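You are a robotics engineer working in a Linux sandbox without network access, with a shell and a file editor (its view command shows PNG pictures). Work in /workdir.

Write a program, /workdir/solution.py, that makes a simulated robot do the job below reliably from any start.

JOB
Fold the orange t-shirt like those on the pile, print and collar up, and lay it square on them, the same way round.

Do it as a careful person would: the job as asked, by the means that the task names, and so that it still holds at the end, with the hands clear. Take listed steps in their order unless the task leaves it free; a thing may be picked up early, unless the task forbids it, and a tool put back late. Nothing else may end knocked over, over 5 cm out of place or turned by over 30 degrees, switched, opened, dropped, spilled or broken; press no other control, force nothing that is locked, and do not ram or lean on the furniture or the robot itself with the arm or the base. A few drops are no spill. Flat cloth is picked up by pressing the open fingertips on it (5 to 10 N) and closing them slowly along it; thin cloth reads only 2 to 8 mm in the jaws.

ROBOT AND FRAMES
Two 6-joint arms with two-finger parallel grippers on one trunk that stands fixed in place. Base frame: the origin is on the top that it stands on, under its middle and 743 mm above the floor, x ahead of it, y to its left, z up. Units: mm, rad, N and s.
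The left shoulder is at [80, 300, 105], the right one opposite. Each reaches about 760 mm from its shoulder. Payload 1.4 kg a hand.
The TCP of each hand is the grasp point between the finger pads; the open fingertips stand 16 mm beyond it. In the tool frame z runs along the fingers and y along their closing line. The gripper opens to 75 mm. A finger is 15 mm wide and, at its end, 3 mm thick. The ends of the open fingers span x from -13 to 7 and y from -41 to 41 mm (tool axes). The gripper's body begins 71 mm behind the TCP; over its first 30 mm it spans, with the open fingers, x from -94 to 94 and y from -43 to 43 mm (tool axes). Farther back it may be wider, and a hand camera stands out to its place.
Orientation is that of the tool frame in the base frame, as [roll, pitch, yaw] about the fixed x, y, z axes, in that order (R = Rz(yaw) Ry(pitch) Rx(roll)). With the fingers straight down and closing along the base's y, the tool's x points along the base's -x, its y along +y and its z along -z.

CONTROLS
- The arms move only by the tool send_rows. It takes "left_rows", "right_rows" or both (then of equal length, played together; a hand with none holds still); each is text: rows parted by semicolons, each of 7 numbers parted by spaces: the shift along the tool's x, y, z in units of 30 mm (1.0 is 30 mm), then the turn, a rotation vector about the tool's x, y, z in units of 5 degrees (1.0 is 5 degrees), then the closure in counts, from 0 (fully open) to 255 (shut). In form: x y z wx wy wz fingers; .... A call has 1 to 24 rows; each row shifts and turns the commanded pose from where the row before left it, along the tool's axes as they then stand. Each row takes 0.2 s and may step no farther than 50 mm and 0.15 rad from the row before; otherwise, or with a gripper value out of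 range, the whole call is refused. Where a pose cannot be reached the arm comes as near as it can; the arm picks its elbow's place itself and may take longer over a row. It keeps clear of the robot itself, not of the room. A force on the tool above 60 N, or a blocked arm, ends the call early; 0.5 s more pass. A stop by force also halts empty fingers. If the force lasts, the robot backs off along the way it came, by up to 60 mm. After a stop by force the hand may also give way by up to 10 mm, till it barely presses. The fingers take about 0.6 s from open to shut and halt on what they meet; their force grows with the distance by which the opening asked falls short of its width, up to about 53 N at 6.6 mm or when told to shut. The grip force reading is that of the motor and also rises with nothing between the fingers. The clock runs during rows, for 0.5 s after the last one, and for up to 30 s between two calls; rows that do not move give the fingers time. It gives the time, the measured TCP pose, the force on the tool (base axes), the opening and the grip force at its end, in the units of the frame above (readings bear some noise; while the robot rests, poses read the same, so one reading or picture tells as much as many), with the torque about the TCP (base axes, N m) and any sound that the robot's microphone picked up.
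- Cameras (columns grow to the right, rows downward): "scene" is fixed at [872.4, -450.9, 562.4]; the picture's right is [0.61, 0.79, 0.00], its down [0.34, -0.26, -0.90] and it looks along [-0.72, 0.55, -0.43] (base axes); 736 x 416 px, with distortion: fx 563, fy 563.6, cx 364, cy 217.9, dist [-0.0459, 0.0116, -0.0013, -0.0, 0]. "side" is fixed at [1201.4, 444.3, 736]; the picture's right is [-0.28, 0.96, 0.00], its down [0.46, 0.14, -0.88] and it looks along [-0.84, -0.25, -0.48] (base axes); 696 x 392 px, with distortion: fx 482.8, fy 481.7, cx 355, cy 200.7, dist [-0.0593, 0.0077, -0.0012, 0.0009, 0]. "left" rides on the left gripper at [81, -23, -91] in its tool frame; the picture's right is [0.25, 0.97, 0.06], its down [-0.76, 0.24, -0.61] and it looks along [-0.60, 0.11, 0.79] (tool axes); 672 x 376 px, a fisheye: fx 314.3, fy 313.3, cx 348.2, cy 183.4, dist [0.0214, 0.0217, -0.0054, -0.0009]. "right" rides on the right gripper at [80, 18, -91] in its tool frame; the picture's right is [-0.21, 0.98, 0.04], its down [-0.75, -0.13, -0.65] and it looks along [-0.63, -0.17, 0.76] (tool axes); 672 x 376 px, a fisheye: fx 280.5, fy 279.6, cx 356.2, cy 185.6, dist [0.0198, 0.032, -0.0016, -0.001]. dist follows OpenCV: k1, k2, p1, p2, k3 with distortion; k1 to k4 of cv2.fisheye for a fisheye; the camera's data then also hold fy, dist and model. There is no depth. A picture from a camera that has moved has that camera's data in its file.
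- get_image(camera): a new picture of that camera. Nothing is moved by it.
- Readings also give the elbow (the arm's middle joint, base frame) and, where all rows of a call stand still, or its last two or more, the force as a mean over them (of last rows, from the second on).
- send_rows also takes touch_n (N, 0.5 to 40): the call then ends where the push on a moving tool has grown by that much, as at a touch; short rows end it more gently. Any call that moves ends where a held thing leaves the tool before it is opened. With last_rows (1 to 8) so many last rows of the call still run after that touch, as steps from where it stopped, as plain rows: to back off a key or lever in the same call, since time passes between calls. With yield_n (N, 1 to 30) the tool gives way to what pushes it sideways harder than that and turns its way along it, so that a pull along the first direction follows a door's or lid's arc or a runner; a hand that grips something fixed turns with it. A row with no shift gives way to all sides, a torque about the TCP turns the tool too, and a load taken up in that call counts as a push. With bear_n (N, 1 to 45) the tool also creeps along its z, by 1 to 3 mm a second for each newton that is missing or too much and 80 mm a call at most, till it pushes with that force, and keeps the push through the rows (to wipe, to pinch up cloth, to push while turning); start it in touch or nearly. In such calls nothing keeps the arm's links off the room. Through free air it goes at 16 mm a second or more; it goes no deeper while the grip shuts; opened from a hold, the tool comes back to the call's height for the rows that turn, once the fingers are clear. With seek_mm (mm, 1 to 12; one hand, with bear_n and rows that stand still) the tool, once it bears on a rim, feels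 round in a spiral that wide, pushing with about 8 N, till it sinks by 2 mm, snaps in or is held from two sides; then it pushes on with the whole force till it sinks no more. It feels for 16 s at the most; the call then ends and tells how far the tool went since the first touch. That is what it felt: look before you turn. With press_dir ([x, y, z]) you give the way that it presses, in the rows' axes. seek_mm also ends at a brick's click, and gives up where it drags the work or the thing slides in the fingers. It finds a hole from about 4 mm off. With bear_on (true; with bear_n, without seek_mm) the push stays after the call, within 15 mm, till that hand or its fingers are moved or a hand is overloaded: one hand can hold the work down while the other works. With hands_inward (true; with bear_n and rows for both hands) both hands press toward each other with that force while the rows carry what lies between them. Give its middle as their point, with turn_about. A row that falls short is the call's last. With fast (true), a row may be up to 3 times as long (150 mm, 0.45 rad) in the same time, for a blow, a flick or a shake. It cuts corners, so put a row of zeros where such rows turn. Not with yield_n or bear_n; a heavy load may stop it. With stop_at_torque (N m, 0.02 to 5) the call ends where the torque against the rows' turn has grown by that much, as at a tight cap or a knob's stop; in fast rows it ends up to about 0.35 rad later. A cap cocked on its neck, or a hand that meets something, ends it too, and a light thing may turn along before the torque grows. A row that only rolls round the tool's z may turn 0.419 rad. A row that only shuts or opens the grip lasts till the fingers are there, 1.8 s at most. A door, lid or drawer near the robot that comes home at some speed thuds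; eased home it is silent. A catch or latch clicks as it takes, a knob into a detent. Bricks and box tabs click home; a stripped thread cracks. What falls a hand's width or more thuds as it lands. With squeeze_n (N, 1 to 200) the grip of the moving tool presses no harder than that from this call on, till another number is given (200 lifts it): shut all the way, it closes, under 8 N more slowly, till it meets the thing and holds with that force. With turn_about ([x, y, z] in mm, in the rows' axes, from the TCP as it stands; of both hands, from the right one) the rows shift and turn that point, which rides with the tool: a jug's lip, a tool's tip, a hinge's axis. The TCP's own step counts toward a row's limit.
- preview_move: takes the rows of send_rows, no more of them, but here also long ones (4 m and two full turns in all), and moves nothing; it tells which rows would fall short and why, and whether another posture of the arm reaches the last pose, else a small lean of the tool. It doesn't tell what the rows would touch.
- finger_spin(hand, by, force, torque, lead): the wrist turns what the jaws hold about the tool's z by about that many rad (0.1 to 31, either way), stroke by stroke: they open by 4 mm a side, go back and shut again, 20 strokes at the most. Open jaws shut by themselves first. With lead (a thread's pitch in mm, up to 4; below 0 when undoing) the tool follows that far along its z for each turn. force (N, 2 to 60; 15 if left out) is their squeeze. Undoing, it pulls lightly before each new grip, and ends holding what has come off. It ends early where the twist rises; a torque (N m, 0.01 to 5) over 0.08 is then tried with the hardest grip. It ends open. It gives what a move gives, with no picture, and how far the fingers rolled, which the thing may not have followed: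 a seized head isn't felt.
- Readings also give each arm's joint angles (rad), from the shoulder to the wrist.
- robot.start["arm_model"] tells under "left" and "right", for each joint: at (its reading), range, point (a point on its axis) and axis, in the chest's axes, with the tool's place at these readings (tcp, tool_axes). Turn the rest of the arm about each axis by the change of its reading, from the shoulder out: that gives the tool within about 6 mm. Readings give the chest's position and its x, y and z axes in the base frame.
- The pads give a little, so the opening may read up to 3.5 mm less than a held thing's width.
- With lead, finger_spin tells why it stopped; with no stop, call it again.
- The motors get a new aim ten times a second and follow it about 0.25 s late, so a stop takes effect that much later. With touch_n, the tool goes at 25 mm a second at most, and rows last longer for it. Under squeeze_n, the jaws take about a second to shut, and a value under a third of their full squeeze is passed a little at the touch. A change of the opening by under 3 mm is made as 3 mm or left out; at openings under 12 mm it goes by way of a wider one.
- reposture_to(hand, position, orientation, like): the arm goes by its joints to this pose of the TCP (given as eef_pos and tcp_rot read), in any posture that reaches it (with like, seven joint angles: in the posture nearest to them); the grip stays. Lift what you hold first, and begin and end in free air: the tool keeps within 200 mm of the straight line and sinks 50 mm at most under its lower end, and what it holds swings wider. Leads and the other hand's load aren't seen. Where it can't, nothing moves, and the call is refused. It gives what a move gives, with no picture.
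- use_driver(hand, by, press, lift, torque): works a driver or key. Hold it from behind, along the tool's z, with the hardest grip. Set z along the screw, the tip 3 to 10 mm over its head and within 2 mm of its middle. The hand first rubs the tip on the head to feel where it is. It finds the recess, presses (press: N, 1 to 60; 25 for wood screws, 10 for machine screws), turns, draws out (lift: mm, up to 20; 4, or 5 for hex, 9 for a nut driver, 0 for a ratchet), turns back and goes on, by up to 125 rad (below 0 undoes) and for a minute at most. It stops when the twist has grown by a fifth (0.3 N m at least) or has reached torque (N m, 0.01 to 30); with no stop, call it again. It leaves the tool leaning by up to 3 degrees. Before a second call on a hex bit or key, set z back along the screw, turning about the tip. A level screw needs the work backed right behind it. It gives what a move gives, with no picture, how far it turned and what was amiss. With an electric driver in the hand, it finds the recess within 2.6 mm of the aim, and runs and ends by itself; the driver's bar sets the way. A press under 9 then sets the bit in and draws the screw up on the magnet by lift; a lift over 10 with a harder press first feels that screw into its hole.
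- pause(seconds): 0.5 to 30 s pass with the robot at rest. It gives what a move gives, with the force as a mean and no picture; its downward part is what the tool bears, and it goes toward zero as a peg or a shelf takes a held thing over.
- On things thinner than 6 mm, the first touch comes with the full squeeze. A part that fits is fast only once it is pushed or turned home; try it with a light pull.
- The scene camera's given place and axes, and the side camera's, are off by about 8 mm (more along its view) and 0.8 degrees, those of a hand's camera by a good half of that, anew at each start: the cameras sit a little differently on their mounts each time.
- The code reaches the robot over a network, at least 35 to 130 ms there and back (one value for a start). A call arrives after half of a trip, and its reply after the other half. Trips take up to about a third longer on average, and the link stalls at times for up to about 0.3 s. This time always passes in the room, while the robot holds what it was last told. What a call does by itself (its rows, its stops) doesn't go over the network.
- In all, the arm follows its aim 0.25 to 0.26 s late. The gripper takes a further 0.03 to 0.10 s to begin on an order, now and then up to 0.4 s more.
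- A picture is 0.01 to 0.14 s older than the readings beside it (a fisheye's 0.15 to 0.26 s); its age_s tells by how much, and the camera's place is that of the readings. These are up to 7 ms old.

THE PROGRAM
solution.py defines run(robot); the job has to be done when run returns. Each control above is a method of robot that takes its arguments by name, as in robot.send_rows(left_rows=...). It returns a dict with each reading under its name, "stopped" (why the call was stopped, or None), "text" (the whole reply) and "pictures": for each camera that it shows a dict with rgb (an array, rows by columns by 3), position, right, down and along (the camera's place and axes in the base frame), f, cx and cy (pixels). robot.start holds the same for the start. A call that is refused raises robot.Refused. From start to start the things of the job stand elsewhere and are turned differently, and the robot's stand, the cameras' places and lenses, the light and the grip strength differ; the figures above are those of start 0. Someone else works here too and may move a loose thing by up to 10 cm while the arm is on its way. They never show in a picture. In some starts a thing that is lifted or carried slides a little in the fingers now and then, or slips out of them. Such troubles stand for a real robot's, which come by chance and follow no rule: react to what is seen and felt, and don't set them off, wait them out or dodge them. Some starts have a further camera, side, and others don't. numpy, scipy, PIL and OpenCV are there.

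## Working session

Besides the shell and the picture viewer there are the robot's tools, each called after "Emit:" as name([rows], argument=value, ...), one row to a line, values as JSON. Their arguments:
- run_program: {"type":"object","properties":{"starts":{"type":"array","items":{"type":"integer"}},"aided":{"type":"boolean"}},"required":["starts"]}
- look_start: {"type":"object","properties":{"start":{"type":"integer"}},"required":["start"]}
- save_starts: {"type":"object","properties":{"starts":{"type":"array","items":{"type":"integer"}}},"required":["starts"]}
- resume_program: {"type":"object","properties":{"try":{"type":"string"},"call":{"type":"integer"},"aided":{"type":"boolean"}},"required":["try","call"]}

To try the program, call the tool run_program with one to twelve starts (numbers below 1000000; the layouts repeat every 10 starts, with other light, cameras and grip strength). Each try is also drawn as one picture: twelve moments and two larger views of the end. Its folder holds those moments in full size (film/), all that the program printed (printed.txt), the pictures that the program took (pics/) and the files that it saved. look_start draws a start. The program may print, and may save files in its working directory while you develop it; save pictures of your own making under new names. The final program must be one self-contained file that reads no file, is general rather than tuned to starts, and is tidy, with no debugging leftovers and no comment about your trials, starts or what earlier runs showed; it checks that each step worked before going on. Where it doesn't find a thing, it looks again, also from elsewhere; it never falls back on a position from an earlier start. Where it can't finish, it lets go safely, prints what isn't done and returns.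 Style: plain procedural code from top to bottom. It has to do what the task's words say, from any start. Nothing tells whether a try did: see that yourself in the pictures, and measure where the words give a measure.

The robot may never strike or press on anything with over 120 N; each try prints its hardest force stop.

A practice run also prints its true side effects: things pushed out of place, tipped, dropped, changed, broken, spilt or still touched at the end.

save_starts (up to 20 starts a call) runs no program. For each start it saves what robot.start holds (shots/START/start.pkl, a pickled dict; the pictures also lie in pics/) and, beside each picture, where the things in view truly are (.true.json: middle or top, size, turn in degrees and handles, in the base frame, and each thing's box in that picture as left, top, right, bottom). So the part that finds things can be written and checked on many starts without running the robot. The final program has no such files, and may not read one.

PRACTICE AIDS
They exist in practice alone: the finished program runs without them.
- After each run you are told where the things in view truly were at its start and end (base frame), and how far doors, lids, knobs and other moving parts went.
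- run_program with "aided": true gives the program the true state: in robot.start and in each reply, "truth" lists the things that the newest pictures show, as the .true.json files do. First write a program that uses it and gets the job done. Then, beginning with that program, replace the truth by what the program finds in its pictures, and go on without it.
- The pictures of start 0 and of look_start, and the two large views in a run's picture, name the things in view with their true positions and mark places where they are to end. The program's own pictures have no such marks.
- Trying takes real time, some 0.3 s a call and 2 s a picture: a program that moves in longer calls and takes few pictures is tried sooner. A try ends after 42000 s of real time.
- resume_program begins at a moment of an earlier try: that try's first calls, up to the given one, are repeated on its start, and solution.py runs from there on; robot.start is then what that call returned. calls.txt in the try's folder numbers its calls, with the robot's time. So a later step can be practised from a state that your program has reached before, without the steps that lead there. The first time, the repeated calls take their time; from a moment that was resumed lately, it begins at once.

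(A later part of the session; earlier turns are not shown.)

```bash
cd /workdir; cat src/e_grip.py src/f_fold.py
```

```text
# ---------------------------------------------------------------- gripping and leading cloth

PRESS = 7.0
FLAP_PRESS = 4.5
SLIDE_PRESS = 3.5
THINNEST = 1.1
OBSTACLE_HEIGHT = 72.0
HOVER = 55.0
COURSE = 13


def tool_axes(closing, lean=0.0):
    """Fingers down and closing along this heading, then leaned about the closing line."""
    return turn(np.multiply.outer(closing, UP)) @ [[0, 1, 0], [1, 0, 0], [0, 0, -1]] @ turn(np.multiply.outer(lean, AXES[1]))


def pinch_axes(out, twists, twist_cost=1.0, dip=0.0):
    """The tool axes that can pinch an edge which faces the heading `out`, and their costs. The closing line dips outward by an angle."""
    flip, twist, lean = np.array(list(itertools.product((0, np.pi), twists, np.linspace(-0.8, 0.8, 9)))).T
    axes = turn(np.r_[left_of(heading(out)), 0] * dip) @ tool_axes(out + flip + twist, lean)
    return axes, twist_cost * twist ** 2 + 0.7 * lean ** 2 + 12 * np.maximum(np.abs(lean) - 0.45, 0) ** 2


def make_grip(tips, opening, axes, turns=0.0, out=(0, 0), shares=((1.0, 0.0),)):
    """A grip: the fingertips' course with the hand's turn at each place, and the heading of the edge that is pinched.

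    axes gives the tool axes to choose from, with their costs; shares gives parts of the turns that will do, with theirs.
    """
    return {"tips": np.array(tips), "turns": np.zeros_like(tips) + turns, "opening": opening, "axes": axes, "out": np.array(out),
            "shares": shares, "thickness": THINNEST, "press": PRESS}


def check_points(grip):
    """A few places and turns of a grip: over its start, there with the fingers still open, along its course, and over its end."""
    picks = np.r_[0, 0, np.linspace(0, len(grip["tips"]) - 1, 7).round(), -1].astype(int)
    tips = grip["tips"][picks]
    tips[:2, :2] += 0.5 * grip["opening"] * grip["out"]
    tips[[0, -1], 2] += HOVER
    return tips, grip["turns"][picks]


def obstacle_gap(rig, balls):
    """How far the balls stay from all that may stand on the table."""
    beside, over = sample(PLAN, rig["free"], balls[..., :2], -50), balls[..., 2] - rig["table"] - OBSTACLE_HEIGHT
    return (np.where((beside > 0) & (over > 0), np.hypot(beside, over), np.maximum(beside, over)) - balls[..., 3]).min(-1)


def tightest(rig, balls):
    """An arm's least gap to the robot itself, the table, and things on it."""
    low = (balls[..., WRIST_AND_PALM, 2] - balls[..., WRIST_AND_PALM, 3]).min(-1) - rig["table"]
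    return np.minimum.reduce([own_gap(balls) - 10, 2 * low + 10, obstacle_gap(rig, balls[..., FROM_WRIST, :])])


def crowding(rig, balls):
    """A cost for an arm that comes close to anything, or to where walls may be."""
    return (np.minimum(tightest(rig, balls) - 18, 0) / 12) ** 2 + (np.minimum(room_gap(rig, balls), 0) / 200) ** 2


def hand_choices(rig, hand, grip, count):
    """The best ways in which this hand can make a grip: costs, the grip with tool axes R and its turns, balls at the check points."""
    (axes, costs), (shares, more) = grip["axes"], np.array(grip["shares"]).T
    tips, turns = check_points(grip)
    for failed in (plan[hand] for plan in rig["failed"] if hand in plan):
        nearness = np.exp(-np.sum((failed["tips"][0] - grip["tips"][0]) ** 2) / 70 ** 2)
        costs = costs + 12 * nearness * np.maximum((axes * failed["R"]).sum((1, 2)) - 2.8, 0)
    q = inverse(hand, tips, turn(shares[:, None, None] * turns) @ axes[:, None, None]).reshape(-1, len(tips), 6)
    costs = np.add.outer(costs, more).ravel() + (overreach(q[:, 1:3], 0.05).max(1) / 0.06) ** 2 + 8 * (overreach(q[:, 1:-1]) ** 2).sum(1)
    best = np.argsort(costs)[:3 * count]
    balls = arm_balls(hand, nearest_possible(hand, tips, q[best])).astype(np.float32)
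    costs = costs[best] + crowding(rig, balls).sum(1)
    order = np.argsort(costs)[:count]
    grips = [{**grip, "R": axes[k // len(shares)], "turns": shares[k % len(shares)] * grip["turns"]} for k in best[order]]
    return costs[order], grips, balls[order]


def plan_grips(rig, grips, count=16):
    """Ways to share one or two grips among the hands, the cheapest first: (cost, each hand's grip)."""
    plans = []
    for order in itertools.permutations(HANDS, len(grips)):
        if grips[0].get("hand", order[0]) != order[0]:
            continue
        costs, choices, balls = zip(*(hand_choices(rig, hand, grip, count) for hand, grip in zip(order, grips)))
        total = costs[0]
        if len(grips) == 2:
            total = np.add.outer(*costs) + (np.minimum(arms_gap(grips, balls[0][:, None], balls[1][None]) - 35, 0) / 12) ** 2
        for picks in np.ndindex(total.shape):
            plans.append((total[picks], {hand: choice[k] for hand, choice, k in zip(order, choices, picks)}))
    return sorted(plans, key=lambda plan: plan[0])


def course_joints(rig, hand, grip, tips, turns, q=None, level=0.0):
    way = []
    for tip, G in zip(tips, turn(turns)):
        q = joints_for(rig, hand, tip, G @ grip["R"], q, level)
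        way.append(q)
    return np.array(way)


def arms_gap(grips, first, second):
    """The least gap between two arms' balls, at the check points at which both are at work."""
    return gap(first, second)[..., :min(grip.get("stays", COURSE) for grip in grips)].min(-1)


def workable(rig, plans, limit):
    """Some plans under a cost limit that keep the arms clear of everything, the cheapest first: cost, plan and motor angles."""
    for cost, plan in [plans[k] for k in (0, 1, 2, 3, 5, 7, 11, 16, 24, 36, 54, 80, 120) if k < len(plans) and plans[k][0] < limit]:
        ways = {hand: course_joints(rig, hand, grip, *check_points(grip)) for hand, grip in plan.items()}
        balls = [arm_balls(hand, way) for hand, way in ways.items()]
        if min(tightest(rig, b).min() for b in balls) > 0 and (len(balls) == 1 or arms_gap(plan.values(), *balls) > 12):
            yield cost, plan, ways


def choose(rig, plans, limit):
    """The cheapest of the plans that the robot can follow, or None if all of those cost more than the limit."""
    for _, plan, ways in workable(rig, plans, limit):
        if within_reach(rig, ways):
            return plan
        rig["failed"].append(plan)
    return None


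def approach(rig, goals, openings):
    """Brings hands to the given motor angles, two of them from apart. A hand without a goal is parked."""
    first = apart({hand: goals.get(hand, parked(rig, hand)) for hand in HANDS})
    return travel(rig, first, openings) and follow(rig, {hand: [(q, openings[hand])] for hand, q in goals.items()})


def pressing(hand, q, force):
    """The motor angles that make the soft joints press the fingertips down with this force."""
    places, frames = link_frames(hand, q)
    tip = places[5] + frames[5] @ (TCP + TIP)
    torques = np.cross(np.einsum("jab,jb->ja", frames, AXES), tip - places) @ (-force * UP)
    return np.clip(q + torques / STIFFNESS, Q_LOW - 0.02, Q_HIGH + 0.02)


def pinch_joints(rig, hand, grip, opening, height):
    """Motor angles at which the inner finger stands over the grip's place, whatever the opening, and the lower one so high."""
    R = grip["R"]
    span = R[:, 1] * np.sign(R[:2, 1] @ grip["out"]) * max(opening - 5, 0)
    return joints_for(rig, hand, grip["tips"][0] + np.r_[span[:2], abs(span[2])] / 2 + height * UP, R, level=300)


def touch_down(rig, plan):
    """Brings the open fingertips down on their places. Returns how much higher than reckoned each hand met them, or None."""
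    openings = {hand: grip["opening"] for hand, grip in plan.items()}
    stops = [(height, 0) for height in (HOVER + 10, 40, 20, 6)] + [(-1, 0.3), (-2, 0.7), (-3, 1.0)]
    ways = {hand: [(pressing(hand, pinch_joints(rig, hand, grip, grip["opening"], height), share * grip["press"]), grip["opening"])
                   for height, share in stops] for hand, grip in plan.items()}
    if not approach(rig, {hand: way[0][0] for hand, way in ways.items()}, openings) or not follow(rig, ways) or disturbed(rig, rig["free"] > 0, 10):
        return None
    return {hand: tip_pose(rig, hand, read_joints(rig["reply"], hand))[0][2] - abs(grip["R"][2, 1]) * grip["opening"] / 2 - grip["tips"][0, 2]
            for hand, grip in plan.items()}


def pinch(rig, plan):
    """Presses the open fingertips down astride the edges, and sweeps the outer fingers in. Tells whether all hands hold cloth."""
    felt = touch_down(rig, plan)
    if not felt:
        return False
    shares = [*np.linspace(1, 0, int(max(grip["opening"] for grip in plan.values()) / 5) + 1), 0]
    ways = {hand: [(pressing(hand, pinch_joints(rig, hand, grip, share * grip["opening"], felt[hand]), grip["press"] + 0.1 * (k % 2)), share * grip["opening"])
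                   for k, share in enumerate(shares)] for hand, grip in plan.items()}
    return follow(rig, ways) and all(holding(rig, hand, grip["thickness"]) for hand, grip in plan.items())


def holding(rig, hand, least=THINNEST, most=np.inf):
    """Whether the hand's fingers stand as far apart as the cloth that they should hold is thick."""
    return least < rig["reply"][hand + "_gripper_width"] < most


def lead(rig, plan, part):
    """Leads the gripped cloth along a part of its course. Tells whether it is still held."""
    ways = {hand: [(q, 0.0) for q in course_joints(rig, hand, grip, grip["tips"][part], grip["turns"][part], rig["joints"][hand])]
            for hand, grip in plan.items()}
    return follow(rig, ways) and all(holding(rig, hand) for hand in plan)


def let_go(rig, hands, opening=28.0):
    """Opens the fingers and draws them out of the cloth the way they point."""
    ways = {}
    for hand in hands:
        q, ways[hand] = read_joints(rig["reply"], hand), []
        tip, R = tip_pose(rig, hand, q)
        upper = R[:, 1] * R[2, 1]
        for share, back, lift in ((0.5, 0.2, 0), (1, 0.5, 0), (1, 3, 0), (1, 14, 0), (1, 28, 4), (1, 36, 30), (1, 36, 60)):
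            q = joints_for(rig, hand, tip + upper * share * opening / 2 - back * R[:, 2] + lift * UP, R, q)
            ways[hand].append((q, share * opening))
    follow(rig, ways)
    step_apart(rig)


def slide_grip(rig, places, angles, opening):
    """A press on the cloth that is then slid through these places and turned through these angles."""
    tips = np.c_[places, np.full(len(places), rig["table"] + 2)]
    return {**make_grip(tips, opening, pinch_axes(0, np.arange(8) * np.pi / 8, 0.0), np.outer(angles - angles[0], UP)), "press": SLIDE_PRESS}


def progress(rig, plan):
    """The place of their course at which the hands stand."""
    poses = {hand: tip_pose(rig, hand, read_joints(rig["reply"], hand)) for hand in plan}
    return sum(np.linalg.norm(grip["tips"] - poses[hand][0], axis=1) + 30 * np.linalg.norm(turn(grip["turns"]) @ grip["R"] - poses[hand][1], axis=(1, 2))
               for hand, grip in plan.items()).argmin()


def slide(rig, plan):
    """Presses open fingertips lightly on the cloth and slides it along. Returns the place of the course that they came to."""
    felt, reached = touch_down(rig, plan), 0
    if felt:
        ways = {hand: course_joints(rig, hand, grip, grip["tips"] + felt[hand] * UP, grip["turns"], level=300) for hand, grip in plan.items()}
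        ways = {hand: [(pressing(hand, q, SLIDE_PRESS), plan[hand]["opening"]) for q in way] for hand, way in ways.items()}
        reached = COURSE - 1 if follow(rig, ways, pace=0.6) else progress(rig, plan)
    if reached < COURSE - 1:
        rig["failed"].append(plan)
    rise(rig, plan)
    return reached


def rise(rig, hands):
    """Lifts the hands straight up from where they are."""
    ways = {}
    for hand in hands:
        q = read_joints(rig["reply"], hand)
        tip, R = tip_pose(rig, hand, q)
        ways[hand] = [(joints_for(rig, hand, tip + height * UP, R, q), rig["opening"][hand]) for height in (0, 6, 30, 60)]
    follow(rig, ways)
    step_apart(rig)


# ---------------------------------------------------------------- making room for a step

def footing(rig, thing, poses):
    """Costs for a thing that lies beyond the free table at these poses (x, y, angle)."""
    outline = along_outline(thing["outline"] * thing["scale"], 45)
    ahead = np.moveaxis(heading(poses[..., 2, None]), 0, -1)
    xy = poses[..., None, :2] + outline[:, :1] * ahead + outline[:, 1:] * ahead[..., ::-1] * [-1, 1]
    return sum(((np.minimum(sample(PLAN, rig[layer], xy, -50) - 10, 0) / give) ** 2).sum(-1) for layer, give in (("free", 28), ("clear", 14)))


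def sliding_path(rig, thing, goal):
    """The poses through which a thing is slid to a goal's, bowed out round what is in the way; and the cost of that."""
    t = np.linspace(0, 1, COURSE)[:, None]
    bows = np.array(list(itertools.product(range(-100, 101, 20), range(-100, 101, 20), [0])), float)
    paths = (1 - t) * pose_of(thing) + t * pose_of(goal) + bows[:, None] * (1 - np.abs(2 * t - 1) ** 3)
    costs = footing(rig, thing, paths)
    costs = np.maximum(costs - np.minimum.accumulate(costs, 1) - costs[:, -1:], 0).mean(1) + (bows ** 2).sum(1) / 130 ** 2
    return paths[costs.argmin()], costs.min()


def best_place(rig, thing, grips_at):
    """Where the thing should be slid so that the grips that grips_at gives for it are easy: the cost, and the thing there."""
    here = pose_of(thing)
    steps = np.stack(np.meshgrid(np.arange(-15, 16), np.arange(-22, 23), np.arange(-18, 19)), -1).reshape(-1, 3)
    moves = steps * [20, 20, np.pi / 18]
    inside = sample(PLAN, rig["free"], here[:2] + moves[:, :2]) > 0.4 * np.ptp(thing["outline"][[0, -1], 1])
    steps, moves = steps[inside], moves[inside]
    effort = np.linalg.norm(moves / [700, 700, 2.2], axis=1) + 0.4 * moves.any(1) + footing(rig, thing, here + moves)
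    steps, moves, effort = (a[effort < 15] for a in (steps, moves, effort))
    costs = {}

    def cost_at(k):
        if k not in costs:
            goal = moved(thing, here + moves[k])
            plans = plan_grips(rig, grips_at(goal), 8)
            costs[k] = effort[k] + plans[0][0]
            if costs[k] == min(costs.values()):
                costs[k] = effort[k] + sliding_path(rig, thing, goal)[1] + next(workable(rig, plans[:4], np.inf), [plans[0][0] + 10])[0]
        return costs[k]

    left, least = effort.copy(), 50.0
    while len(left) and left.min() < least and len(costs) < 700:
        k = left.argmin()
        least = min(least, cost_at(k))
        left[np.abs(steps - steps[k]).sum(1) <= (2 if costs[k] < 15 else 4)] = np.inf
    for _ in range(3):
        for best in sorted(costs, key=costs.get)[:2]:
            for k in np.flatnonzero((np.abs(steps - steps[best]).sum(1) == 1) & (effort < costs[best])):
                cost_at(k)
    if not costs:
        return np.inf, thing
    best = min(costs, key=costs.get)
    return costs[best], moved(thing, here + moves[best])


def shift(rig, thing, goal):
    """Slides the thing toward a goal, as far as the arms reach in one go. Returns it where it should lie then.

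    A shirt rumples least when it is turned by the two corners that go ahead.
    """
    path = sliding_path(rig, thing, goal)[0]
    presses = [(0.0, [(0, 0)])]
    if "sides" in thing:
        right, left = np.clip(thing["sides"], -135, 135) + [35, -35]
        swing = (path[-1, 2] - path[0, 2]) * max(left - right - 90, 0) / 55
        presses = [(abs(swing), [(110, 0), (-110, 0)]), (max(swing, 0), [(105, right), (-120, left)]), (max(-swing, 0), [(105, left), (-120, right)])]
    t = np.linspace(0, 1, COURSE)
    for share, limit in ((1, 3), (0.6, 3), (1, 15), (0.6, 15), (0.35, 60)):
        poses = np.column_stack([np.interp(share * t, t, values) for values in path.T])
        move = poses[-1] - poses[0]
        ahead = poses + np.outer(t, np.r_[8 * unit(move[:2]), np.clip(move[2] / 3, -0.12, 0.12)])
        plans = [(cost + share * risk, plan) for risk, points in presses for cost, plan in plan_grips(
            rig, [slide_grip(rig, [spot(moved(thing, pose), at) for pose in ahead], ahead[:, 2], 90 - 15 * len(points)) for at in points])]
        plan = choose(rig, sorted(plans, key=lambda plan: plan[0]), limit)
        if plan:
            return moved(thing, poses[slide(rig, plan)])
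    return thing


def inner_points(cloth, points):
    """The nearest places to these that lie well inside a shirt's cloth."""
    inner = OWN["xy"][depth_in(cloth, OWN["step"]) > 30]
    return inner[np.linalg.norm(inner - np.asarray(points)[:, None], axis=2).argmin(1)]


def stretch_grips(rig, shirt):
    """By how much two corners of the shirt have come nearer than they were at first, and the presses that draw them apart."""
    right, left = np.array(shirt["sides"]) + [35, -35]
    corners = inner_points(rig["shape"], [[along, np.clip(side * across, right, left)] for along, across in CORNERS for side in (-1, 1)])
    found = inner_points(shirt["cloth"], corners)
    spans = np.linalg.norm(found - found[:, None], axis=2)
    short = (np.linalg.norm(corners - corners[:, None], axis=2) - spans) * (spans > 170)
    a, b = np.unravel_index(short.argmax(), short.shape)
    strokes = [np.linspace(found[k], corners[k] + 8 * unit(found[k] - found[other]), COURSE) for k, other in ((a, b), (b, a))]
    return short.max(), [slide_grip(rig, spot(shirt, stroke), np.zeros(COURSE), 30) for stroke in strokes]


def smooth(rig, shirt):
    """Draws rumples out of the shirt, for as long as that helps. Returns the shirt as it lies then."""
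    for _ in range(5):
        short, grips = stretch_grips(rig, shirt)
        plan = choose(rig, plan_grips(rig, grips), 40) if short > rig["slack"] else None
        if not plan:
            break
        slide(rig, plan)
        area, shirt = shirt["cloth"].sum(), see_shirt(rig, shirt)
        if shirt["cloth"].sum() < 1.006 * area:
            rig["slack"] = stretch_grips(rig, shirt)[0] + 15
    return shirt


def make_room(rig, thing, grips_at, see):
    """Slides the thing till the grips that grips_at gives for it can be made. Returns the thing and the plan of the grips, if any."""
    for attempt in range(7):
        if not grips_at(thing):
            return thing, None
        plans = plan_grips(rig, grips_at(thing))
        cost, goal = best_place(rig, thing, grips_at)
        plan = choose(rig, plans, cost - footing(rig, thing, pose_of(thing)) + 0.3 + attempt ** 2)
        if plan:
            return thing, plan
        if np.array_equal(pose_of(goal), pose_of(thing)):
            goal = moved(thing, np.r_[thing["centre"] + 25 * heading(2.4 * attempt), thing["angle"]])
        thing = see(rig, shift(rig, thing, goal))
    raise Unfinished("the shirt cannot be brought within reach")


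# ---------------------------------------------------------------- folding

EDGE_BITE = 24.0
FLAP_BITE = 32.0
SHOULDER_BITE = 42.0

# By how much the hand may lean ahead at the end of a fold, and what that costs.
SIDE_LEANS = ((1.0, 0.0), (0.8, 0.5), (0.6, 2.0))
LEANS = ((0.9, 0.0), (0.6, 0.15), (0.3, 0.5), (0.0, 1.5))


def fold_grip(rig, thing, at, end, landing, opening, dip, arch, leans):
    """A pinch at a point of the thing that is led over in an arc to the point `end`, with the hand leaning ahead more and more."""
    start, end, t = spot(thing, at), spot(thing, end), np.linspace(0, 1, COURSE)
    out = unit(start - end)
    heights = rig["table"] + 1 + arch * np.linalg.norm(start - end) / 2 * np.sin(np.pi * t) + landing * t
    tips = np.c_[(start + end) / 2 + np.outer(np.cos(np.pi * t), start - end) / 2, heights]
    return make_grip(tips, opening, pinch_axes(angle_of(out), (-0.25, 0, 0.25), 8.0, dip), np.outer(t, [*left_of(-out), 0]), out, leans)


def flap_grips(rig, shirt, side):
    """The grip that turns a flap on this side back, if there is one. The sweeping finger stays high, so that it spares the cloth below."""
    if side not in shirt["flaps"]:
        return []
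    tip, home = shirt["flaps"][side]
    out = unit(home - tip)
    grip = fold_grip(rig, shirt, tip + FLAP_BITE * out, home - 0.7 * FLAP_BITE * out, 12, FLAP_BITE + 16, -0.25, 0.6, LEANS[:3])
    return [{**grip, "press": FLAP_PRESS}]


def side_grips(rig, shirt, side, bite=EDGE_BITE):
    """The grips at cuff and hem that fold one side (-1 or 1) of the shirt in to the pile's width, as far as it isn't yet."""
    crease = rig["crease"] / shirt["scale"]
    second = abs(shirt["sides"][side < 0]) < 150
    alongs, edges = OWN["xy"][:, 0, 0], (side * OWN["xy"][..., 1] * shirt["cloth"]).max(1)
    out = np.flatnonzero(ndimage.minimum_filter1d(edges, 21) > crease + 28)
    if not len(out):
        return []
    cuff, hem = (out[np.abs(alongs[out] - along).argmin()] for along in (78, -174))
    places = [(cuff, 15, 18 + 10 * second), (hem, 3, 18)]
    if alongs[cuff] - alongs[hem] < 120:
        places = [(out[edges[out].argmax()], 15, 25)]
    return [fold_grip(rig, shirt, (alongs[k], side * (edges[k] - bite)), (alongs[k], side * (2 * (crease + spare) - edges[k] + bite)),
                      landing, bite + 20, 0.05, 0.7, SIDE_LEANS) for k, spare, landing in places]


def half_grips(rig, shirt, bite, thickness):
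    """The grips at the shoulders that lay the collar over to the hem."""
    hem = edge_from(shirt, (-120, 0), (-1, 0))[0]
    grips = []
    for across in (-56, 56):
        at = edge_from(shirt, (120, across), (1, 0)) - [bite, 0]
        end = (hem + SHIRT[:, 0].max() - at[0] + 9, across + 5)
        grips.append({**fold_grip(rig, shirt, at, end, 35, min(bite + 22, 75), 0.05, 0.8, LEANS), "thickness": thickness})
    return grips


def fold(rig, plan):
    """Pinches, leads over and lets go. If the cloth slips out before it is well over, it is led back. Tells whether it went over."""
    over = pinch(rig, plan)
    if over and not all(lead(rig, plan, slice(first, first + 3)) for first in (0, 3, 6)):
        over = False
        lead(rig, plan, slice(progress(rig, plan), None, -1))
    if over and not lead(rig, plan, slice(9, None)):
        lead(rig, plan, slice(progress(rig, plan), None))
    let_go(rig, plan)
    rig["failed"] = [] if over else rig["failed"] + [plan]
    return over


def see_smooth(rig, shirt):
    return smooth(rig, see_shirt(rig, shirt))


def turn_back(rig, shirt, side):
    """Opens out a sleeve or a corner that lies turned over on this side of the shirt. Returns the shirt as it lies then."""
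    if side in shirt["flaps"]:
        shirt = make_room(rig, smooth(rig, shirt), lambda placed: side_grips(rig, placed, side), see_smooth)[0]
    for _ in range(3):
        shirt, plan = make_room(rig, shirt, lambda placed: flap_grips(rig, placed, side), see_smooth)
        if not plan:
            break
        fold(rig, plan)
        shirt = see_smooth(rig, shirt)
        rig["shape"] = shirt["cloth"]
    return shirt


def fold_side(rig, shirt, side):
    """Folds one side of the shirt in. Returns the shirt as it lies then."""
    shirt = turn_back(rig, shirt, side)
    for attempt in range(5):
        shirt, plan = make_room(rig, smooth(rig, shirt), lambda placed: side_grips(rig, placed, side, EDGE_BITE + 4 * attempt), see_smooth)
        if plan and fold(rig, plan):
            shirt["sides"][side > 0] = side * rig["crease"]
        shirt = see_shirt(rig, shirt)
        if not side_grips(rig, shirt, side):
            return shirt
    raise Unfinished("a side of the shirt is not folded in")


def fold_sides(rig, shirt):
    """Folds both sides in to the pile's width, beginning with one that has a flap. Returns the shirt as it lies then."""
    rig["crease"] = np.clip(76.5 * shirt["scale"], *(rig["pile"]["size"][1] / 2 - np.array([20, 7])))
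    first = min(shirt["flaps"] or (1, -1), key=lambda side: best_place(rig, shirt, lambda placed: side_grips(rig, placed, side))[0])
    return fold_side(rig, fold_side(rig, shirt, first), -first)


def fold_half(rig, shirt):
    """Lays the shirt's upper half over its lower one, so that print and collar come up. Returns the packet."""
    for attempt in range(5):
        shirt, plan = make_room(rig, smooth(rig, shirt), lambda placed: half_grips(rig, placed, SHOULDER_BITE + 5 * attempt, 2.3 - 0.3 * attempt), see_smooth)
        if fold(rig, plan):
            packet = see_packet(rig, {"centre": spot(shirt, (-100, 0)), "angle": shirt["angle"] + np.pi})
            if packet["print"] > 1000:
                return packet
        shirt = see_shirt(rig, shirt)
    raise Unfinished("the shirt is not folded in half")
```

```bash
cd /workdir; cat src/c_move.py; cat dev/w.py; cat dev/e9.py; cat dev/e23.py; cat dev/mk.py
```

```text
# ---------------------------------------------------------------- moving the arms

PARKED = np.array([0.0, 0.0, 1.65, 1.35, 0.0, 0.0])
TRAVEL_HEIGHT = 115.0


def settle(rig, hand):
    """Makes the arm's command agree with where it stands, so that rows start from a known pose."""
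    reply = rig["reply"]
    rig["joints"][hand] = read_joints(reply, hand)
    rig["unsettled"].discard(hand)
    try:
        rig["reply"] = rig["robot"].reposture_to(hand=hand, position=list(reply[hand + "_eef_pos"]), orientation=list(reply[hand + "_tcp_rot"]))
    except rig["robot"].Refused:
        print("The %s arm goes on from its readings." % hand)


def rows_text(hand, q, way):
    """Rows that lead the tool from the motor angles q through the (motor angles, opening) entries of a way."""
    p, R = forward(hand, q)
    rows = []
    for q, opening in way:
        p1, R1 = forward(hand, q)
        step = [*(R.T @ (p1 - p) / 30), *(np.degrees(turn_of(R.T @ R1)) / 5)]
        rows.append(" ".join("%.5f" % v for v in step) + " %d" % round(np.clip(255 * (1 - opening / 75), 0, 255)))
        p, R = p1, R1
    return ";".join(rows)


def stride(hand, a, b):
    """The length of the move from the motor angles a to b, in full rows, by its quickest part."""
    poses = [forward(hand, a + t * (b - a)) for t in np.linspace(0, 1, 7)]
    return 6 * max(max(np.linalg.norm(p1 - p) / 50, np.linalg.norm(turn_of(R.T @ R1)) / 0.15) for (p, R), (p1, R1) in zip(poses, poses[1:]))


def follow(rig, ways, pace=0.9):
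    """Plays ways of equal length on one or both hands. Tells whether they ran to their end."""
    for hand in [hand for hand in ways if hand in rig["unsettled"] and rig["reply"][hand + "_eef_pos"][2] > 70]:
        settle(rig, hand)
    fine = {hand: [(rig["joints"][hand], rig["opening"][hand])] for hand in ways}
    for entries in zip(*ways.values()):
        count = int(max(stride(hand, fine[hand][-1][0], q) for hand, (q, _) in zip(ways, entries)) / pace) + 1
        for hand, (q, opening) in zip(ways, entries):
            last = fine[hand][-1][0]
            fine[hand] += [(last + (q - last) * (k + 1) / count, opening) for k in range(count)]
    for first in range(1, len(next(iter(fine.values()))), 24):
        parts = {hand: way[first:first + 24] for hand, way in fine.items()}
        rows = {hand + "_rows": rows_text(hand, rig["joints"][hand], part) for hand, part in parts.items()}
        rig["reply"] = reply = rig["robot"].send_rows(**rows, **({"fast": True} if pace > 1 else {}))
        short = dict(re.findall(r"(left|right) hand out of reach[^:]*: row (\d+)", reply["text"]))
        for hand, part in parts.items():
            rig["joints"][hand], rig["opening"][hand] = part[min([len(part), *map(int, short.values())]) - 1]
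            if reply["stopped"] or hand in short:
                rig["joints"][hand] = read_joints(reply, hand)
        if reply["stopped"] or short:
            rig["unsettled"].update(ways)
            return False
    return True


def within_reach(rig, ways):
    """Whether the robot would let the arms take these motor angles, one after the other."""
    rows = {}
    for hand, way in ways.items():
        q = rig["joints"][hand]
        rows[hand + "_rows"] = rows_text(hand, q, [(q, 40.0) for q in [*np.linspace(q, way[0], 9)[1:-1], *way]])
    try:
        text = rig["robot"].preview_move(**rows)["text"]
    except rig["robot"].Refused:
        return True
    return all(int(row) < 8 for listed in re.findall(r"fall short: row ([\d, ]+)", text) for row in listed.split(","))


def narrowness(joints, ways):
    """A cost for ways that lead from these motor angles close by other parts of the robot."""
    passed = dict(joints)
    for hand, way in ways.items():
        stops = [joints[hand]] + [q for q, _ in way]
        passed[hand] = np.vstack([np.linspace(a, b, 8)[1:] for a, b in zip(stops, stops[1:])])
    return ((np.minimum(clearance(passed) - 35, 0) / 15) ** 4).sum()


def lifted_way(rig, hand, start, goal, opening):
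    """A way between motor angles on which the fingertips stay over what stands on the table."""
    ends = [tip_pose(rig, hand, q)[0] for q in (start, goal)]
    way = []
    for t in (0.12, 0.35, 0.65, 0.9):
        q = start + t * (goal - start)
        tip, R = tip_pose(rig, hand, q)
        floor = min([rig["table"] + TRAVEL_HEIGHT] + [end[2] + np.linalg.norm((tip - end)[:2]) for end in ends])
        way.append((q if tip[2] >= floor else joints_for(rig, hand, np.r_[tip[:2], floor], R, q), opening))
    return way + [(goal, opening)]


def routes(rig, goals, openings):
    """Ways to the goals for both hands together, in turn, or by way of parking: their costs, and the ways of each stage."""
    singles = [{hand: q} for hand, q in goals.items()]
    parking = [{hand: parked(rig, hand)} for hand in HANDS]
    rolling = [{hand: np.r_[parked(rig, hand)[:5], q[5]] for hand, q in goals.items()}]
    for before, after in itertools.product(([], parking + rolling, parking[::-1] + rolling), ([goals], singles, singles[::-1])):
        joints, cost, stages = dict(rig["joints"]), 0.0, []
        for stage in before + after:
            stages.append({hand: lifted_way(rig, hand, joints[hand], q, openings.get(hand, 0.0)) for hand, q in stage.items()})
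            cost += 2 + narrowness(joints, stages[-1])
            joints.update(stage)
        yield cost, stages
        if cost < 2 * len(stages) + 2:
            return


def travel(rig, goals, openings=None):
    """Moves empty hands through free air. Where the robot stops them, they draw back and try another way. Tells whether they arrive."""
    for attempt in range(3):
        choices = sorted(routes(rig, goals, openings or {}), key=lambda route: route[0] - 3 * attempt * len(route[1]))
        if all(follow(rig, ways, pace=2.0) for ways in choices[0][1]):
            return True
        step_apart(rig)
    return False


def apart(joints):
    """Motor angles near the given ones, with the hands no lower, at which the arms stand clearer of each other and of the mast."""
    nudges = np.array([[bearing, *lift, 0, 0, 0] for bearing in (0, -0.18, 0.18) for lift in ((0, 0), (-0.12, -0.03), (0, -0.2))])
    steps = dict(zip(HANDS, np.broadcast_arrays(nudges[:, None], nudges[None])))
    half, whole = ({hand: np.clip(q + share * steps[hand].reshape(-1, 6), Q_LOW, Q_HIGH) for hand, q in joints.items()} for share in (0.4, 1))
    effort = sum(np.abs(step).sum(-1).ravel() for step in steps.values())
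    best = (np.minimum(clearance(half), 45) + np.minimum(clearance(whole), 55) - 15 * effort).argmax()
    return {hand: q[best] for hand, q in whole.items()}


def step_apart(rig):
    return follow(rig, {hand: [(q, rig["opening"][hand])] for hand, q in apart(rig["joints"]).items()})


def room_gap(rig, balls):
    """How far the balls stay inside the part of the room that is known to be free of walls."""
    return -(balls[..., :2] @ rig["room"][:, :2].T + rig["room"][:, 2] + balls[..., 3:]).max((-1, -2))


def rolling_gap(rig, hand, q):
    """The same for the arm and all that its camera sweeps when the hand rolls."""
    balls = arm_balls(hand, q)
    return room_gap(rig, np.r_[balls, [[*balls[HAND.start, :3], 140]]])


def parked(rig, hand):
    """The arm drawn in, and turned away from a wall if there may be one."""
    for bearing in np.linspace(0, -0.5 * np.sign(BASE[hand][1]), 11):
        q = np.r_[bearing, PARKED[1:5], rig["joints"][hand][5]]
        if rolling_gap(rig, hand, q) > 0:
            break
    return q


def view_joints(rig, hand, target, eye, roll, avoid):
    """Motor angles that bring the hand's camera near the place `eye`, with the target in the part that the fingers leave free.

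    avoid: the motor angles through which the other arm goes meanwhile.
    """
    others = np.vstack([MAST_BALLS, *arm_balls(OTHER[hand], np.array(avoid))])

    def misses(q):
        place, axes = camera_pose(rig, hand, q)
        ray = unit(axes.T @ (target - place))
        balls = arm_balls(hand, q)
        room = min(gap(balls, others) - 40, gap(balls[HAND], balls[UPPER_ARM]) - 30, rolling_gap(rig, hand, q),
                   (balls[HAND, 2] - balls[HAND, 3]).min() - TRAVEL_HEIGHT)
        return np.r_[(place - eye) / [200, 200, 70], 2 * ray[0], 4 * (ray[1] + 0.28), 2 * (q[5] - roll), min(room, 0) / 5]

    low = np.maximum(Q_LOW + 0.05, [-9, 0, 0.6, -9, -9, -9])
    guess = np.clip([angle_of(eye[:2] - BASE[hand]) / 2, 0.3, 1.2, 1.3, 0, roll], low + 0.01, Q_HIGH - 0.06)
    return least_squares(misses, guess, bounds=(low, Q_HIGH - 0.03), max_nfev=25, ftol=1e-3).x


def look(rig, hand, target, eye, roll):
    """A view of the target by this hand's camera, with the other arm parked."""
    aside = parked(rig, OTHER[hand])
    if not travel(rig, {hand: view_joints(rig, hand, np.array(target), np.array(eye), roll, [aside]), OTHER[hand]: aside}):
        raise Unfinished("the %s arm is blocked" % hand)
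    rig["reply"] = rig["robot"].pause(seconds=0.5)
    return take_view(rig, hand)


def make_rig(robot):
    reply = robot.start
    fixed = {camera: np.array(picture["position"][:2]) for camera, picture in reply.get("pictures", {}).items() if camera not in HANDS}
    joints = {hand: read_joints(reply, hand) for hand in HANDS}
    return {"robot": robot, "reply": reply, "first": dict(joints), "joints": joints, "unsettled": set(HANDS), "fixed": fixed,
            "opening": {hand: reply[hand + "_gripper_width"] for hand in HANDS}, "mount": {}, "orange": {}, "table": -5.0, "failed": [], "slack": 14.0, "alarms": 0,
            "flaws": {**{hand: np.zeros(45) for hand in HANDS}, **{camera: np.zeros(6) for camera in fixed}}}

def bare(t): return {k: v for k, v in t.items() if k != 'chart'}
def brief(t): return t and '(%d,%d) %d' % (*t['centre'], np.degrees(wrap(t['angle']))) + ''.join(' %s %s' % (k, np.round(t[k], 2)) for k in ('scale', 'covered', 'size', 'top', 'peak', 'beyond', 'print') if k in t)
def mark(rig, tag, **more):
    rig['reply'] = rig['robot'].pause(seconds=0.5)
    if 'pile' in rig: rig['pile'] = bare(rig['pile'])
    checkpoint(rig, tag, **{k: bare(v) for k, v in more.items()}); LOG[-1]['clock'] = rig['reply']['clock']
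def hook(name, before=None, after=None):
    f = globals()[name]
    def g(*a, **k):
        if before: before(*a, **k)
        r = f(*a, **k)
        if after: after(r, *a, **k)
        return r
    globals()[name] = g
STAGE = ['flat']
def facts(tag):
    print('   ', tag, [(t['centre'], t.get('top_z')) for t in (LOG[-1].get('truth') or []) if 't-shirt' in t['name']])
def stage(n): STAGE[0] = TAG[0] = n
def saw(s, rig, *a):
    if not s: return print('saw nothing')
    keep_map(s['chart'], STAGE[0], [spot(s, s['outline'])] + ([spot(rig['pile'], rig['pile']['outline'])[[0, 1, -2, -1]]] if STAGE[0] == 'laid' else [])); say(rig, STAGE[0] + ' seen', []); print('   ', brief(s))
    if 'sides' in s: print('    edges', [[int(edge_from(s, (v, 0), (0, d))[1]) for v in (-180, -100, 0, 80, 150)] for d in (-1, 1)])
def chosen(p, rig, plans, limit):
    print('choose %.1f limit %.1f' % (plans[0][0], limit), p and ([round(c, 1) for c, x in plans if x is p], {h: (g['tips'][0][:2].round(), g['R'][:, 1], g['R'][:, 2]) for h, g in p.items()}))
hook('see_shirt', after=saw); hook('see_folded', after=saw); hook('choose', after=chosen)
hook('find_pile', lambda *a: stage('pile'), lambda *a: stage('flat'))
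hook('check_pile', lambda *a: stage('laid'))
hook('best_place', after=lambda r, *a: print('best place %.1f' % r[0], brief(r[1])[:16]))
hook('slide', lambda *a: stage('slid'), lambda r, rig, *a: print('slide', r))
hook('pinch', after=lambda r, rig, plan: say(rig, 'pinch %s' % r, plan))
hook('lead', after=lambda r, rig, plan, *a: (say(rig, 'lead %s' % r, plan), snap(rig, 'lead', ['scene', 'side']) if P.get('pics') else 0))
hook('fold', lambda *a: stage('fold'))
hook('choose_hold', after=lambda r, *a: print('hold', r))
hook('scoop', lambda rig, h, p, *a: mark(rig, 'scoop', packet=p), lambda r, rig, h, *a: (say(rig, 'scooped', [h['hand']]), snap(rig, 'scooped', ['scene', 'side', h['hand']]), facts('scooped')))
hook('fold_sides', lambda rig, s: mark(rig, 'flat', shirt=s))
hook('fold_half', lambda rig, s: mark(rig, 'strip', shirt=s))
hook('stack', lambda rig, p: mark(rig, 'packet', packet=p))
hook('stretch_grips', after=lambda r, rig, s: print('short %.0f slack %.0f area %d' % (r[0], rig['slack'], s['cloth'].sum())))

def true_state(rig, tag):
    def quad(P, t):
        c = local_of(P, np.array(t['corners'])[:, :2]); m = c.mean(0); return c[np.argsort(np.arctan2(*(c - m).T[::-1]))]
    a = np.radians(TRUTH['shirt board']['yaw'] + 90); a += np.pi * (abs(wrap(a - rig['pile']['angle'])) > 2); p = TRUTH['folded club t-shirt']; o = TRUTH['orange club t-shirt']
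    F = {'centre': np.array(p['centre'][:2]), 'angle': a, 'scale': 1}; q = quad(F, o); f = lambda x: ' '.join('%d' % round(v) for v in np.ravel(x))
    print('TRUE', tag, 'mean', f(local_of(F, o['centre'][:2])), '| neck', f(local_of(F, o['neck'][:2])), '| corners', ', '.join(map(f, q)), '| turn', f(np.degrees(angle_of(q[1] + q[2] - q[0] - q[3]))), '| z', f([o['centre'][2] - p['top_z'], o['top_z'] - p['top_z']]), '| board', f(local_of(F, TRUTH['shirt board']['centre'][:2])))
hook('pile_views', lambda rig, h, *a: say(rig, 'above', [h['hand']]))
hook('lower', after=lambda r, rig, h, *a: say(rig, 'down', [h['hand']]))
hook('print_offset', after=lambda r, rig, *a: true_state(rig, 'held, measured %s' % (None if r is None else local_of(rig['pile'], rig['pile']['centre'] + r).round())))
hook('leave', after=lambda r, rig, h, *a: (say(rig, 'laid', [h['hand']]), stage('laid')))
hook('withdraw', lambda rig: true_state(rig, 'end'))
hook('lay_on_pile', lambda rig, h: h.update(ahead=h['ahead'] + P.get('ahead', 0)))

def main(rig):
    pop_variant(); globals().update({k: v for k, v in P.items() if k.isupper()})
    job(rig['robot'])

def true_state(rig):
    def quad(P, t):
        c = local_of(P, np.array(t['corners'])[:, :2]); m = c.mean(0); return c[np.argsort(np.arctan2(*(c - m).T[::-1]))]
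    a = np.radians(TRUTH['shirt board']['yaw'] + 90); a += np.pi * (abs(wrap(a - rig['pile']['angle'])) > 2); p = TRUTH['folded club t-shirt']; o = TRUTH['orange club t-shirt']
    F = {'centre': np.array(p['centre'][:2]), 'angle': a, 'scale': 1}; q = quad(F, o); f = lambda x: ' '.join('%d' % round(v) for v in np.ravel(x))
    print('TRUE mean', f(local_of(F, o['centre'][:2])), '| neck', f(local_of(F, o['neck'][:2])), '| corners', ', '.join(map(f, q)), '| turn', f(np.degrees(angle_of(q[1] + q[2] - q[0] - q[3]))), '| z', f([o['centre'][2] - p['top_z'], o['top_z'] - p['top_z']]), '| hem', f(local_of(F, np.array(o['own_corners'])[:2, :2])), '| pile', f(p['centre']))
def main(rig):
    packet = restore(rig)['packet']; pop_variant(); globals().update({k: v for k, v in P.items() if k.isupper()}); P['steps'] = 1
    hold = {**make_hold(packet, *P['hold']), **P.get('more', {})}
    plan = choose(rig, plan_grips(rig, scoop_grips(rig, hold, packet)), 12)
    if not plan: packet, plan = make_room(rig, packet, lambda placed: scoop_grips(rig, hold, placed), see_packet)
    if scoop(rig, hold, packet, plan) and carry(rig, hold, packet):
        stage('laid'); see_folded(rig, rig['pile']['centre'], rig['pile']['top'] + 28, 28, rig['pile']['angle']); true_state(rig); snap(rig, 'laid', ['side', 'scene'])
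import sys,glob,json,os,pickle,zlib,base64
keys={tuple(int(round(v)) for v in json.load(open(f))['position']):int(f.split('/')[3]) for f in glob.glob('/workdir/shots/*/pics/000_scene.json')}
text=''.join(open(f).read() for f in sorted(glob.glob('/workdir/src/*.py')))
names=[a for a in sys.argv[1:] if '=' not in a];o=dict(a.split('=',1) for a in sys.argv[1:] if '=' in a)
if names:
    text+=''.join(open(f'/workdir/dev/{n}.py').read() for n in ['spy']+names)+f'\nKEYS={keys}\n'
    cks=[]
    for c in filter(None,o.pop('ck','').split(',')):
        run,tag=c.split(':');L=pickle.load(open(f'/workdir/runs/{run}/log.pkl','rb'))
        i=[k for k,e in enumerate(L) if 'state' in e and tag in (e['tag'],str(e['call']))][-1]
        th={t['name']:t for e in L[:i] for t in sorted(e.get('truth') or [],key=lambda t:t['centre'][2])}
        cks.append({'clock':[e['reply']['clock'] for e in L[:i] if 'reply' in e][-1],**L[i],'truth':th})
    text+='CKS=%r\nP=%r\n'%(base64.b85encode(zlib.compress(pickle.dumps(cks))),{k:eval(v) for k,v in o.items()})
open('/workdir/solution.py','w').write(text)
```

```bash
cd /workdir/dev; cat t65.py; cat t35.py; cat t66.py; cat spy.py; cat ed.py; cat L.sh R.sh; ls ../runs | tail -30
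```

```text
from off import *
# how far the true fingers reach beyond the finger mask
out=[]
for d in sorted(g for r in sys.argv[1:] for g in glob.glob(f'/workdir/runs/{r}_*')):
    L=pickle.load(open(d+'/log.pkl','rb'));row=[]
    for h in HANDS:
        E=[e for e in L if e.get('cam')==h and e['reply'][h+'_gripper_width']<1][:40]
        ims=np.array([cv2.imdecode(e['pic']['png'],1)[:,:,::-1] for e in E]);hi=np.percentile(ims.max(3),92,axis=0)
        fing=morph(hi<0.6*np.median(hi[40:120,250:420]),cv2.MORPH_OPEN,1);seed=np.zeros_like(fing);seed[330:,300:380]=1
        fing[:,:120]=0;fing[:,560:]=0;fing=joined_to(fing,seed)
        rig=blank();rig['reply']=E[0]['reply'];v=make_view(rig,h,{**E[0]['pic'],'rgb':ims[0]*0+100});v['camera']=h
        hid=hidden_part(v,{h:read_joints(E[0]['reply'],h)});dist=ndimage.distance_transform_edt(~hid)*fing
        row.append('%2d/%2d'%(dist[:250].max(),dist[250:].max()))
    out.append(d.split('start')[1]+': '+' '.join(row))
print(' | '.join(out))
from off import *
def ck(run,tag):
    e=[e for e in load(run) if 'state' in e and e['tag']==tag][-1];e['state'].setdefault('slack',22);return e['state'],e['more']
if __name__=='__main__':
  for s in (20,31,22,23,34,25,26,37,38,29):
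    rig,m=ck(f'048_start{s}','strip');sh=m['shirt'];out=[s]
    for K['dip'],b in ((0.15,36),(0.05,42),(0,42),(-0.08,42)):
        t=time.time();c,g=best_place(rig,sh,lambda p:half_grips(rig,p,b,2));out+=['| %.1f'%c,pose_of(g).round(1),'%.0fs'%(time.time()-t)]
    print(*out)
from off import *
def cases(runs):
  for d in sorted((g for r in runs for g in glob.glob(f'/workdir/runs/{r}_*')),key=lambda s:s[-1]):
    L=load(d.split('/')[-1]);i=[k for k,e in enumerate(L) if 'state' in e and e['tag']=='scoop']
    if not any(e['tag']=='down' for e in L): continue
    rig=L[i[-1]]['state'];A=views_of(rig,[e for e in L if e['tag']=='above' and 'pic' in e][-1:])+rig['watched'];B=views_of(rig,[e for e in L if e['tag']=='down'])
    T=[np.array(m,float) for m in re.findall(r'TRUE held.* mean (-?\d+) (-?\d+)',open(d+'/dbg.txt').read())]
    for k,t in enumerate(T): yield d.split('start')[1],rig,A,B[k*len(A):(k+1)*len(A)],t,L[i[-1]]['more']['packet']
if __name__=='__main__':
    C=list(cases(['092']));pickle.dump(C,open('/tmp/cases.pkl','wb'));ims=[]
    for s,rig,A,B,t,pk in C:
        P=rig['pile'];g={'xy':spot(P,make_grid([0,0],140,1.75)['xy'][:160,:160]).astype('f4')};z=rig['table']+P['top'];row=[]
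        for a,b in zip(A,B): row+=[label(up(from_above(a,'rgb',g,z)),s+a['camera'],.45),label(up(from_above(b,'rgb',g,z+30)),t,.45)]
        ims+=row+[row[0]*0]*(6-len(row))
    sheet(ims,12)


import time, pickle, builtins
T0 = time.time()
LOG = []
TAG = ['']
TRUTH = {}
def print(*a):
    with open('dbg.txt', 'a') as f: builtins.print(*a, file=f)
np.set_printoptions(precision=2, suppress=True, linewidth=200)
class Spy:
    def __init__(s, robot):
        s.r = robot; s.start = robot.start; s.Refused = robot.Refused; s.last = robot.start; s.n = 0
        s.note(s.start)
        for c, p in s.start.get('pictures', {}).items(): s.keep(c, p, s.start)
    def note(s, r):
        for t in sorted(r.get('truth') or [], key=lambda t: t['centre'][2]): TRUTH[t['name']] = t
    def keep(s, c, p, r):
        p = dict(p); p['png'] = cv2.imencode('.jpg', np.asarray(p.pop('rgb'))[:, :, ::-1], [1, 97, cv2.IMWRITE_JPEG_SAMPLING_FACTOR, cv2.IMWRITE_JPEG_SAMPLING_FACTOR_444])[1]
        e = dict(tag=TAG[0], cam=c, pic=p, truth=r.get('truth'), call=s.n, reply={k: v for k, v in s.last.items() if k not in ('pictures', 'text', 'truth')})
        LOG.append(e)
    def __getattr__(s, name):
        def call(**k):
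            r = getattr(s.r, name)(**k); s.n += 1; s.note(r)
            if name == 'get_image': s.keep(k['camera'], r['pictures'][k['camera']], r)
            elif name != 'preview_move':
                s.last = r
                notes = [l for l in r['text'].split('\n') if not l.startswith(('left_', 'right_', 'chest', 'clock')) and 'allow a turn' not in l and 'stops so far' not in l]
                if (notes and name == 'send_rows') or r['stopped']: print('NOTE', s.n, name, r['stopped'], notes)
            return r
        return call
def dump(rig=None):
    if rig: LOG.append(dict(tag='rig', rig={k: v for k, v in rig.items() if k in ('flaws', 'mount', 'orange', 'table', 'fixed')}))
    pickle.dump(LOG, open('log.pkl', 'wb'))
def snap(rig, tag, cams=('scene', 'side')):
    old = TAG[0]; TAG[0] = tag
    for c in cams:
        try: rig['robot'].get_image(camera=c)
        except Exception as e: print('no pic', c)
    TAG[0] = old
def say(rig, tag, hands=HANDS):
    r = rig['reply']; TAG[0] = tag
    print('== %s call %d clock %.1f real %.0f' % (tag, rig['robot'].n, r['clock'], time.time() - T0))
    for h in hands:
        q = read_joints(r, h); tip = tip_pose(rig, h, q)[0]
        print('   ', h, tip.round(1), 'off', (tip - tip_pose(rig, h, rig['joints'][h])[0]).round(1), 'q', q, 'F', r[h + '_ft_force'], 'w', r[h + '_gripper_width'])
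def variant(robot):
    return KEYS.get(tuple(np.round(robot.start['pictures']['scene']['position']).astype(int).tolist()), -1)
job, new_rig = run, make_rig
def run(robot):
    global make_rig
    rig = new_rig(Spy(robot)); make_rig = lambda r: rig
    try: main(rig)
    except Exception:
        import traceback; print(traceback.format_exc()); builtins.print(traceback.format_exc()[-150:])
    dump(rig)
def keep_map(chart, tag, lines=()):
    LOG.append(dict(tag=tag, map=dict(corner=chart['grid']['corner'], step=chart['grid']['step'], cloth=np.packbits(chart['cloth']), height=chart['height'].astype('u1'),
        rgb=cv2.imencode('.jpg', chart['rgb'].astype('u1'), [1, 92])[1]), lines=[np.array(l) for l in lines], things=dict(TRUTH)))
def checkpoint(rig, tag, **more):
    import copy
    st = {k: copy.deepcopy(v) for k, v in rig.items() if k not in ('robot', 'reply')}
    LOG.append(dict(tag=tag, call=rig['robot'].n, state=st, more=more)); print('CHECKPOINT', tag, rig['robot'].n)
def restore(rig):
    import zlib, base64
    cks = pickle.loads(zlib.decompress(base64.b85decode(CKS)))
    ck = min(cks, key=lambda c: abs(c['clock'] - rig['reply']['clock']))
    rig.update(ck['state']); rig.setdefault('failed', []); TRUTH.update(ck['truth']); print('restored', ck['tag'], ck['call'], P)
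    return ck['more']
def pop_variant():
    import fcntl
    with open('/workdir/dev/queue.txt', 'r+') as f:
        fcntl.flock(f, fcntl.LOCK_EX); lines = f.read().split('\n'); f.seek(0); f.truncate(); f.write('\n'.join(lines[1:]))
    P.update(eval('dict(%s)' % lines[0])); print('variant', P)
import re,glob
def find(pat):
    f=[p for p in sorted(glob.glob('/workdir/src/*.py')) if pat in open(p).read()]; assert len(f)==1,(pat[:70],f); return f[0]
def sub(old,new):
    path=find(old);s=open(path).read(); assert s.count(old)==1,(path,old[:60],s.count(old)); open(path,'w').write(s.replace(old,new))
def fn(name,new):
    path=find('def %s('%name);s=open(path).read()
    m=re.search(r'^def %s\(.*\n(?:(?:[ \t].*)?\n)*?(?=\n*(?:\S|\Z))'%name,s,re.M); assert m,name
    open(path,'w').write(s[:m.start()]+new.strip('\n')+'\n'+s[m.end():] if new.strip() else (s[:m.start()]+s[m.end():].lstrip('\n')).rstrip('\n')+'\n')
# L.sh RUN START [from-pattern] [lines]
sed -n "/${3:-variant}/,\$p" /workdir/runs/$1_start$2/dbg.txt | grep -v "None \['stops so far" | sed 's/array//g;s/np.float64//g;s/out of reach, approached as far as the arm can//g;s/  */ /g;s/\. / /g;s/(\[/[/g;s/\])/]/g' | cut -c1-${W:-220} | head -${4:-40}
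for r in "$@"; do for d in /workdir/runs/${r}_*; do echo "$(basename $d) $(grep -m1 ^variant $d/dbg.txt | sed "s/'//g;s/variant//;s/steps: 1, //;s/thick: 2, //")  w $(grep -A1 -E '== (scooped|above)' $d/dbg.txt | grep -o ' w .*' | tr -d '\nw') top $(grep -m1 '^ *scooped' $d/dbg.txt | sed 's/.*scooped \[(\[[^]]*\], //;s/).*//')"; grep -E 'TRUE|NOTE|Error|Not done' $d/dbg.txt | cut -c6-170; done; done
087_start97
087_start98
087_start99
088_start200
088_start201
088_start202
088_start203
088_start204
088_start205
088_start206
088_start207
088_start208
088_start209
088_start210
088_start214
089_start209
090_start209
091_start209
092_start100
092_start101
092_start102
092_start104
092_start105
092_start107
092_start108
092_start114
092_start119
092_start203
092_start206
092_start209
```

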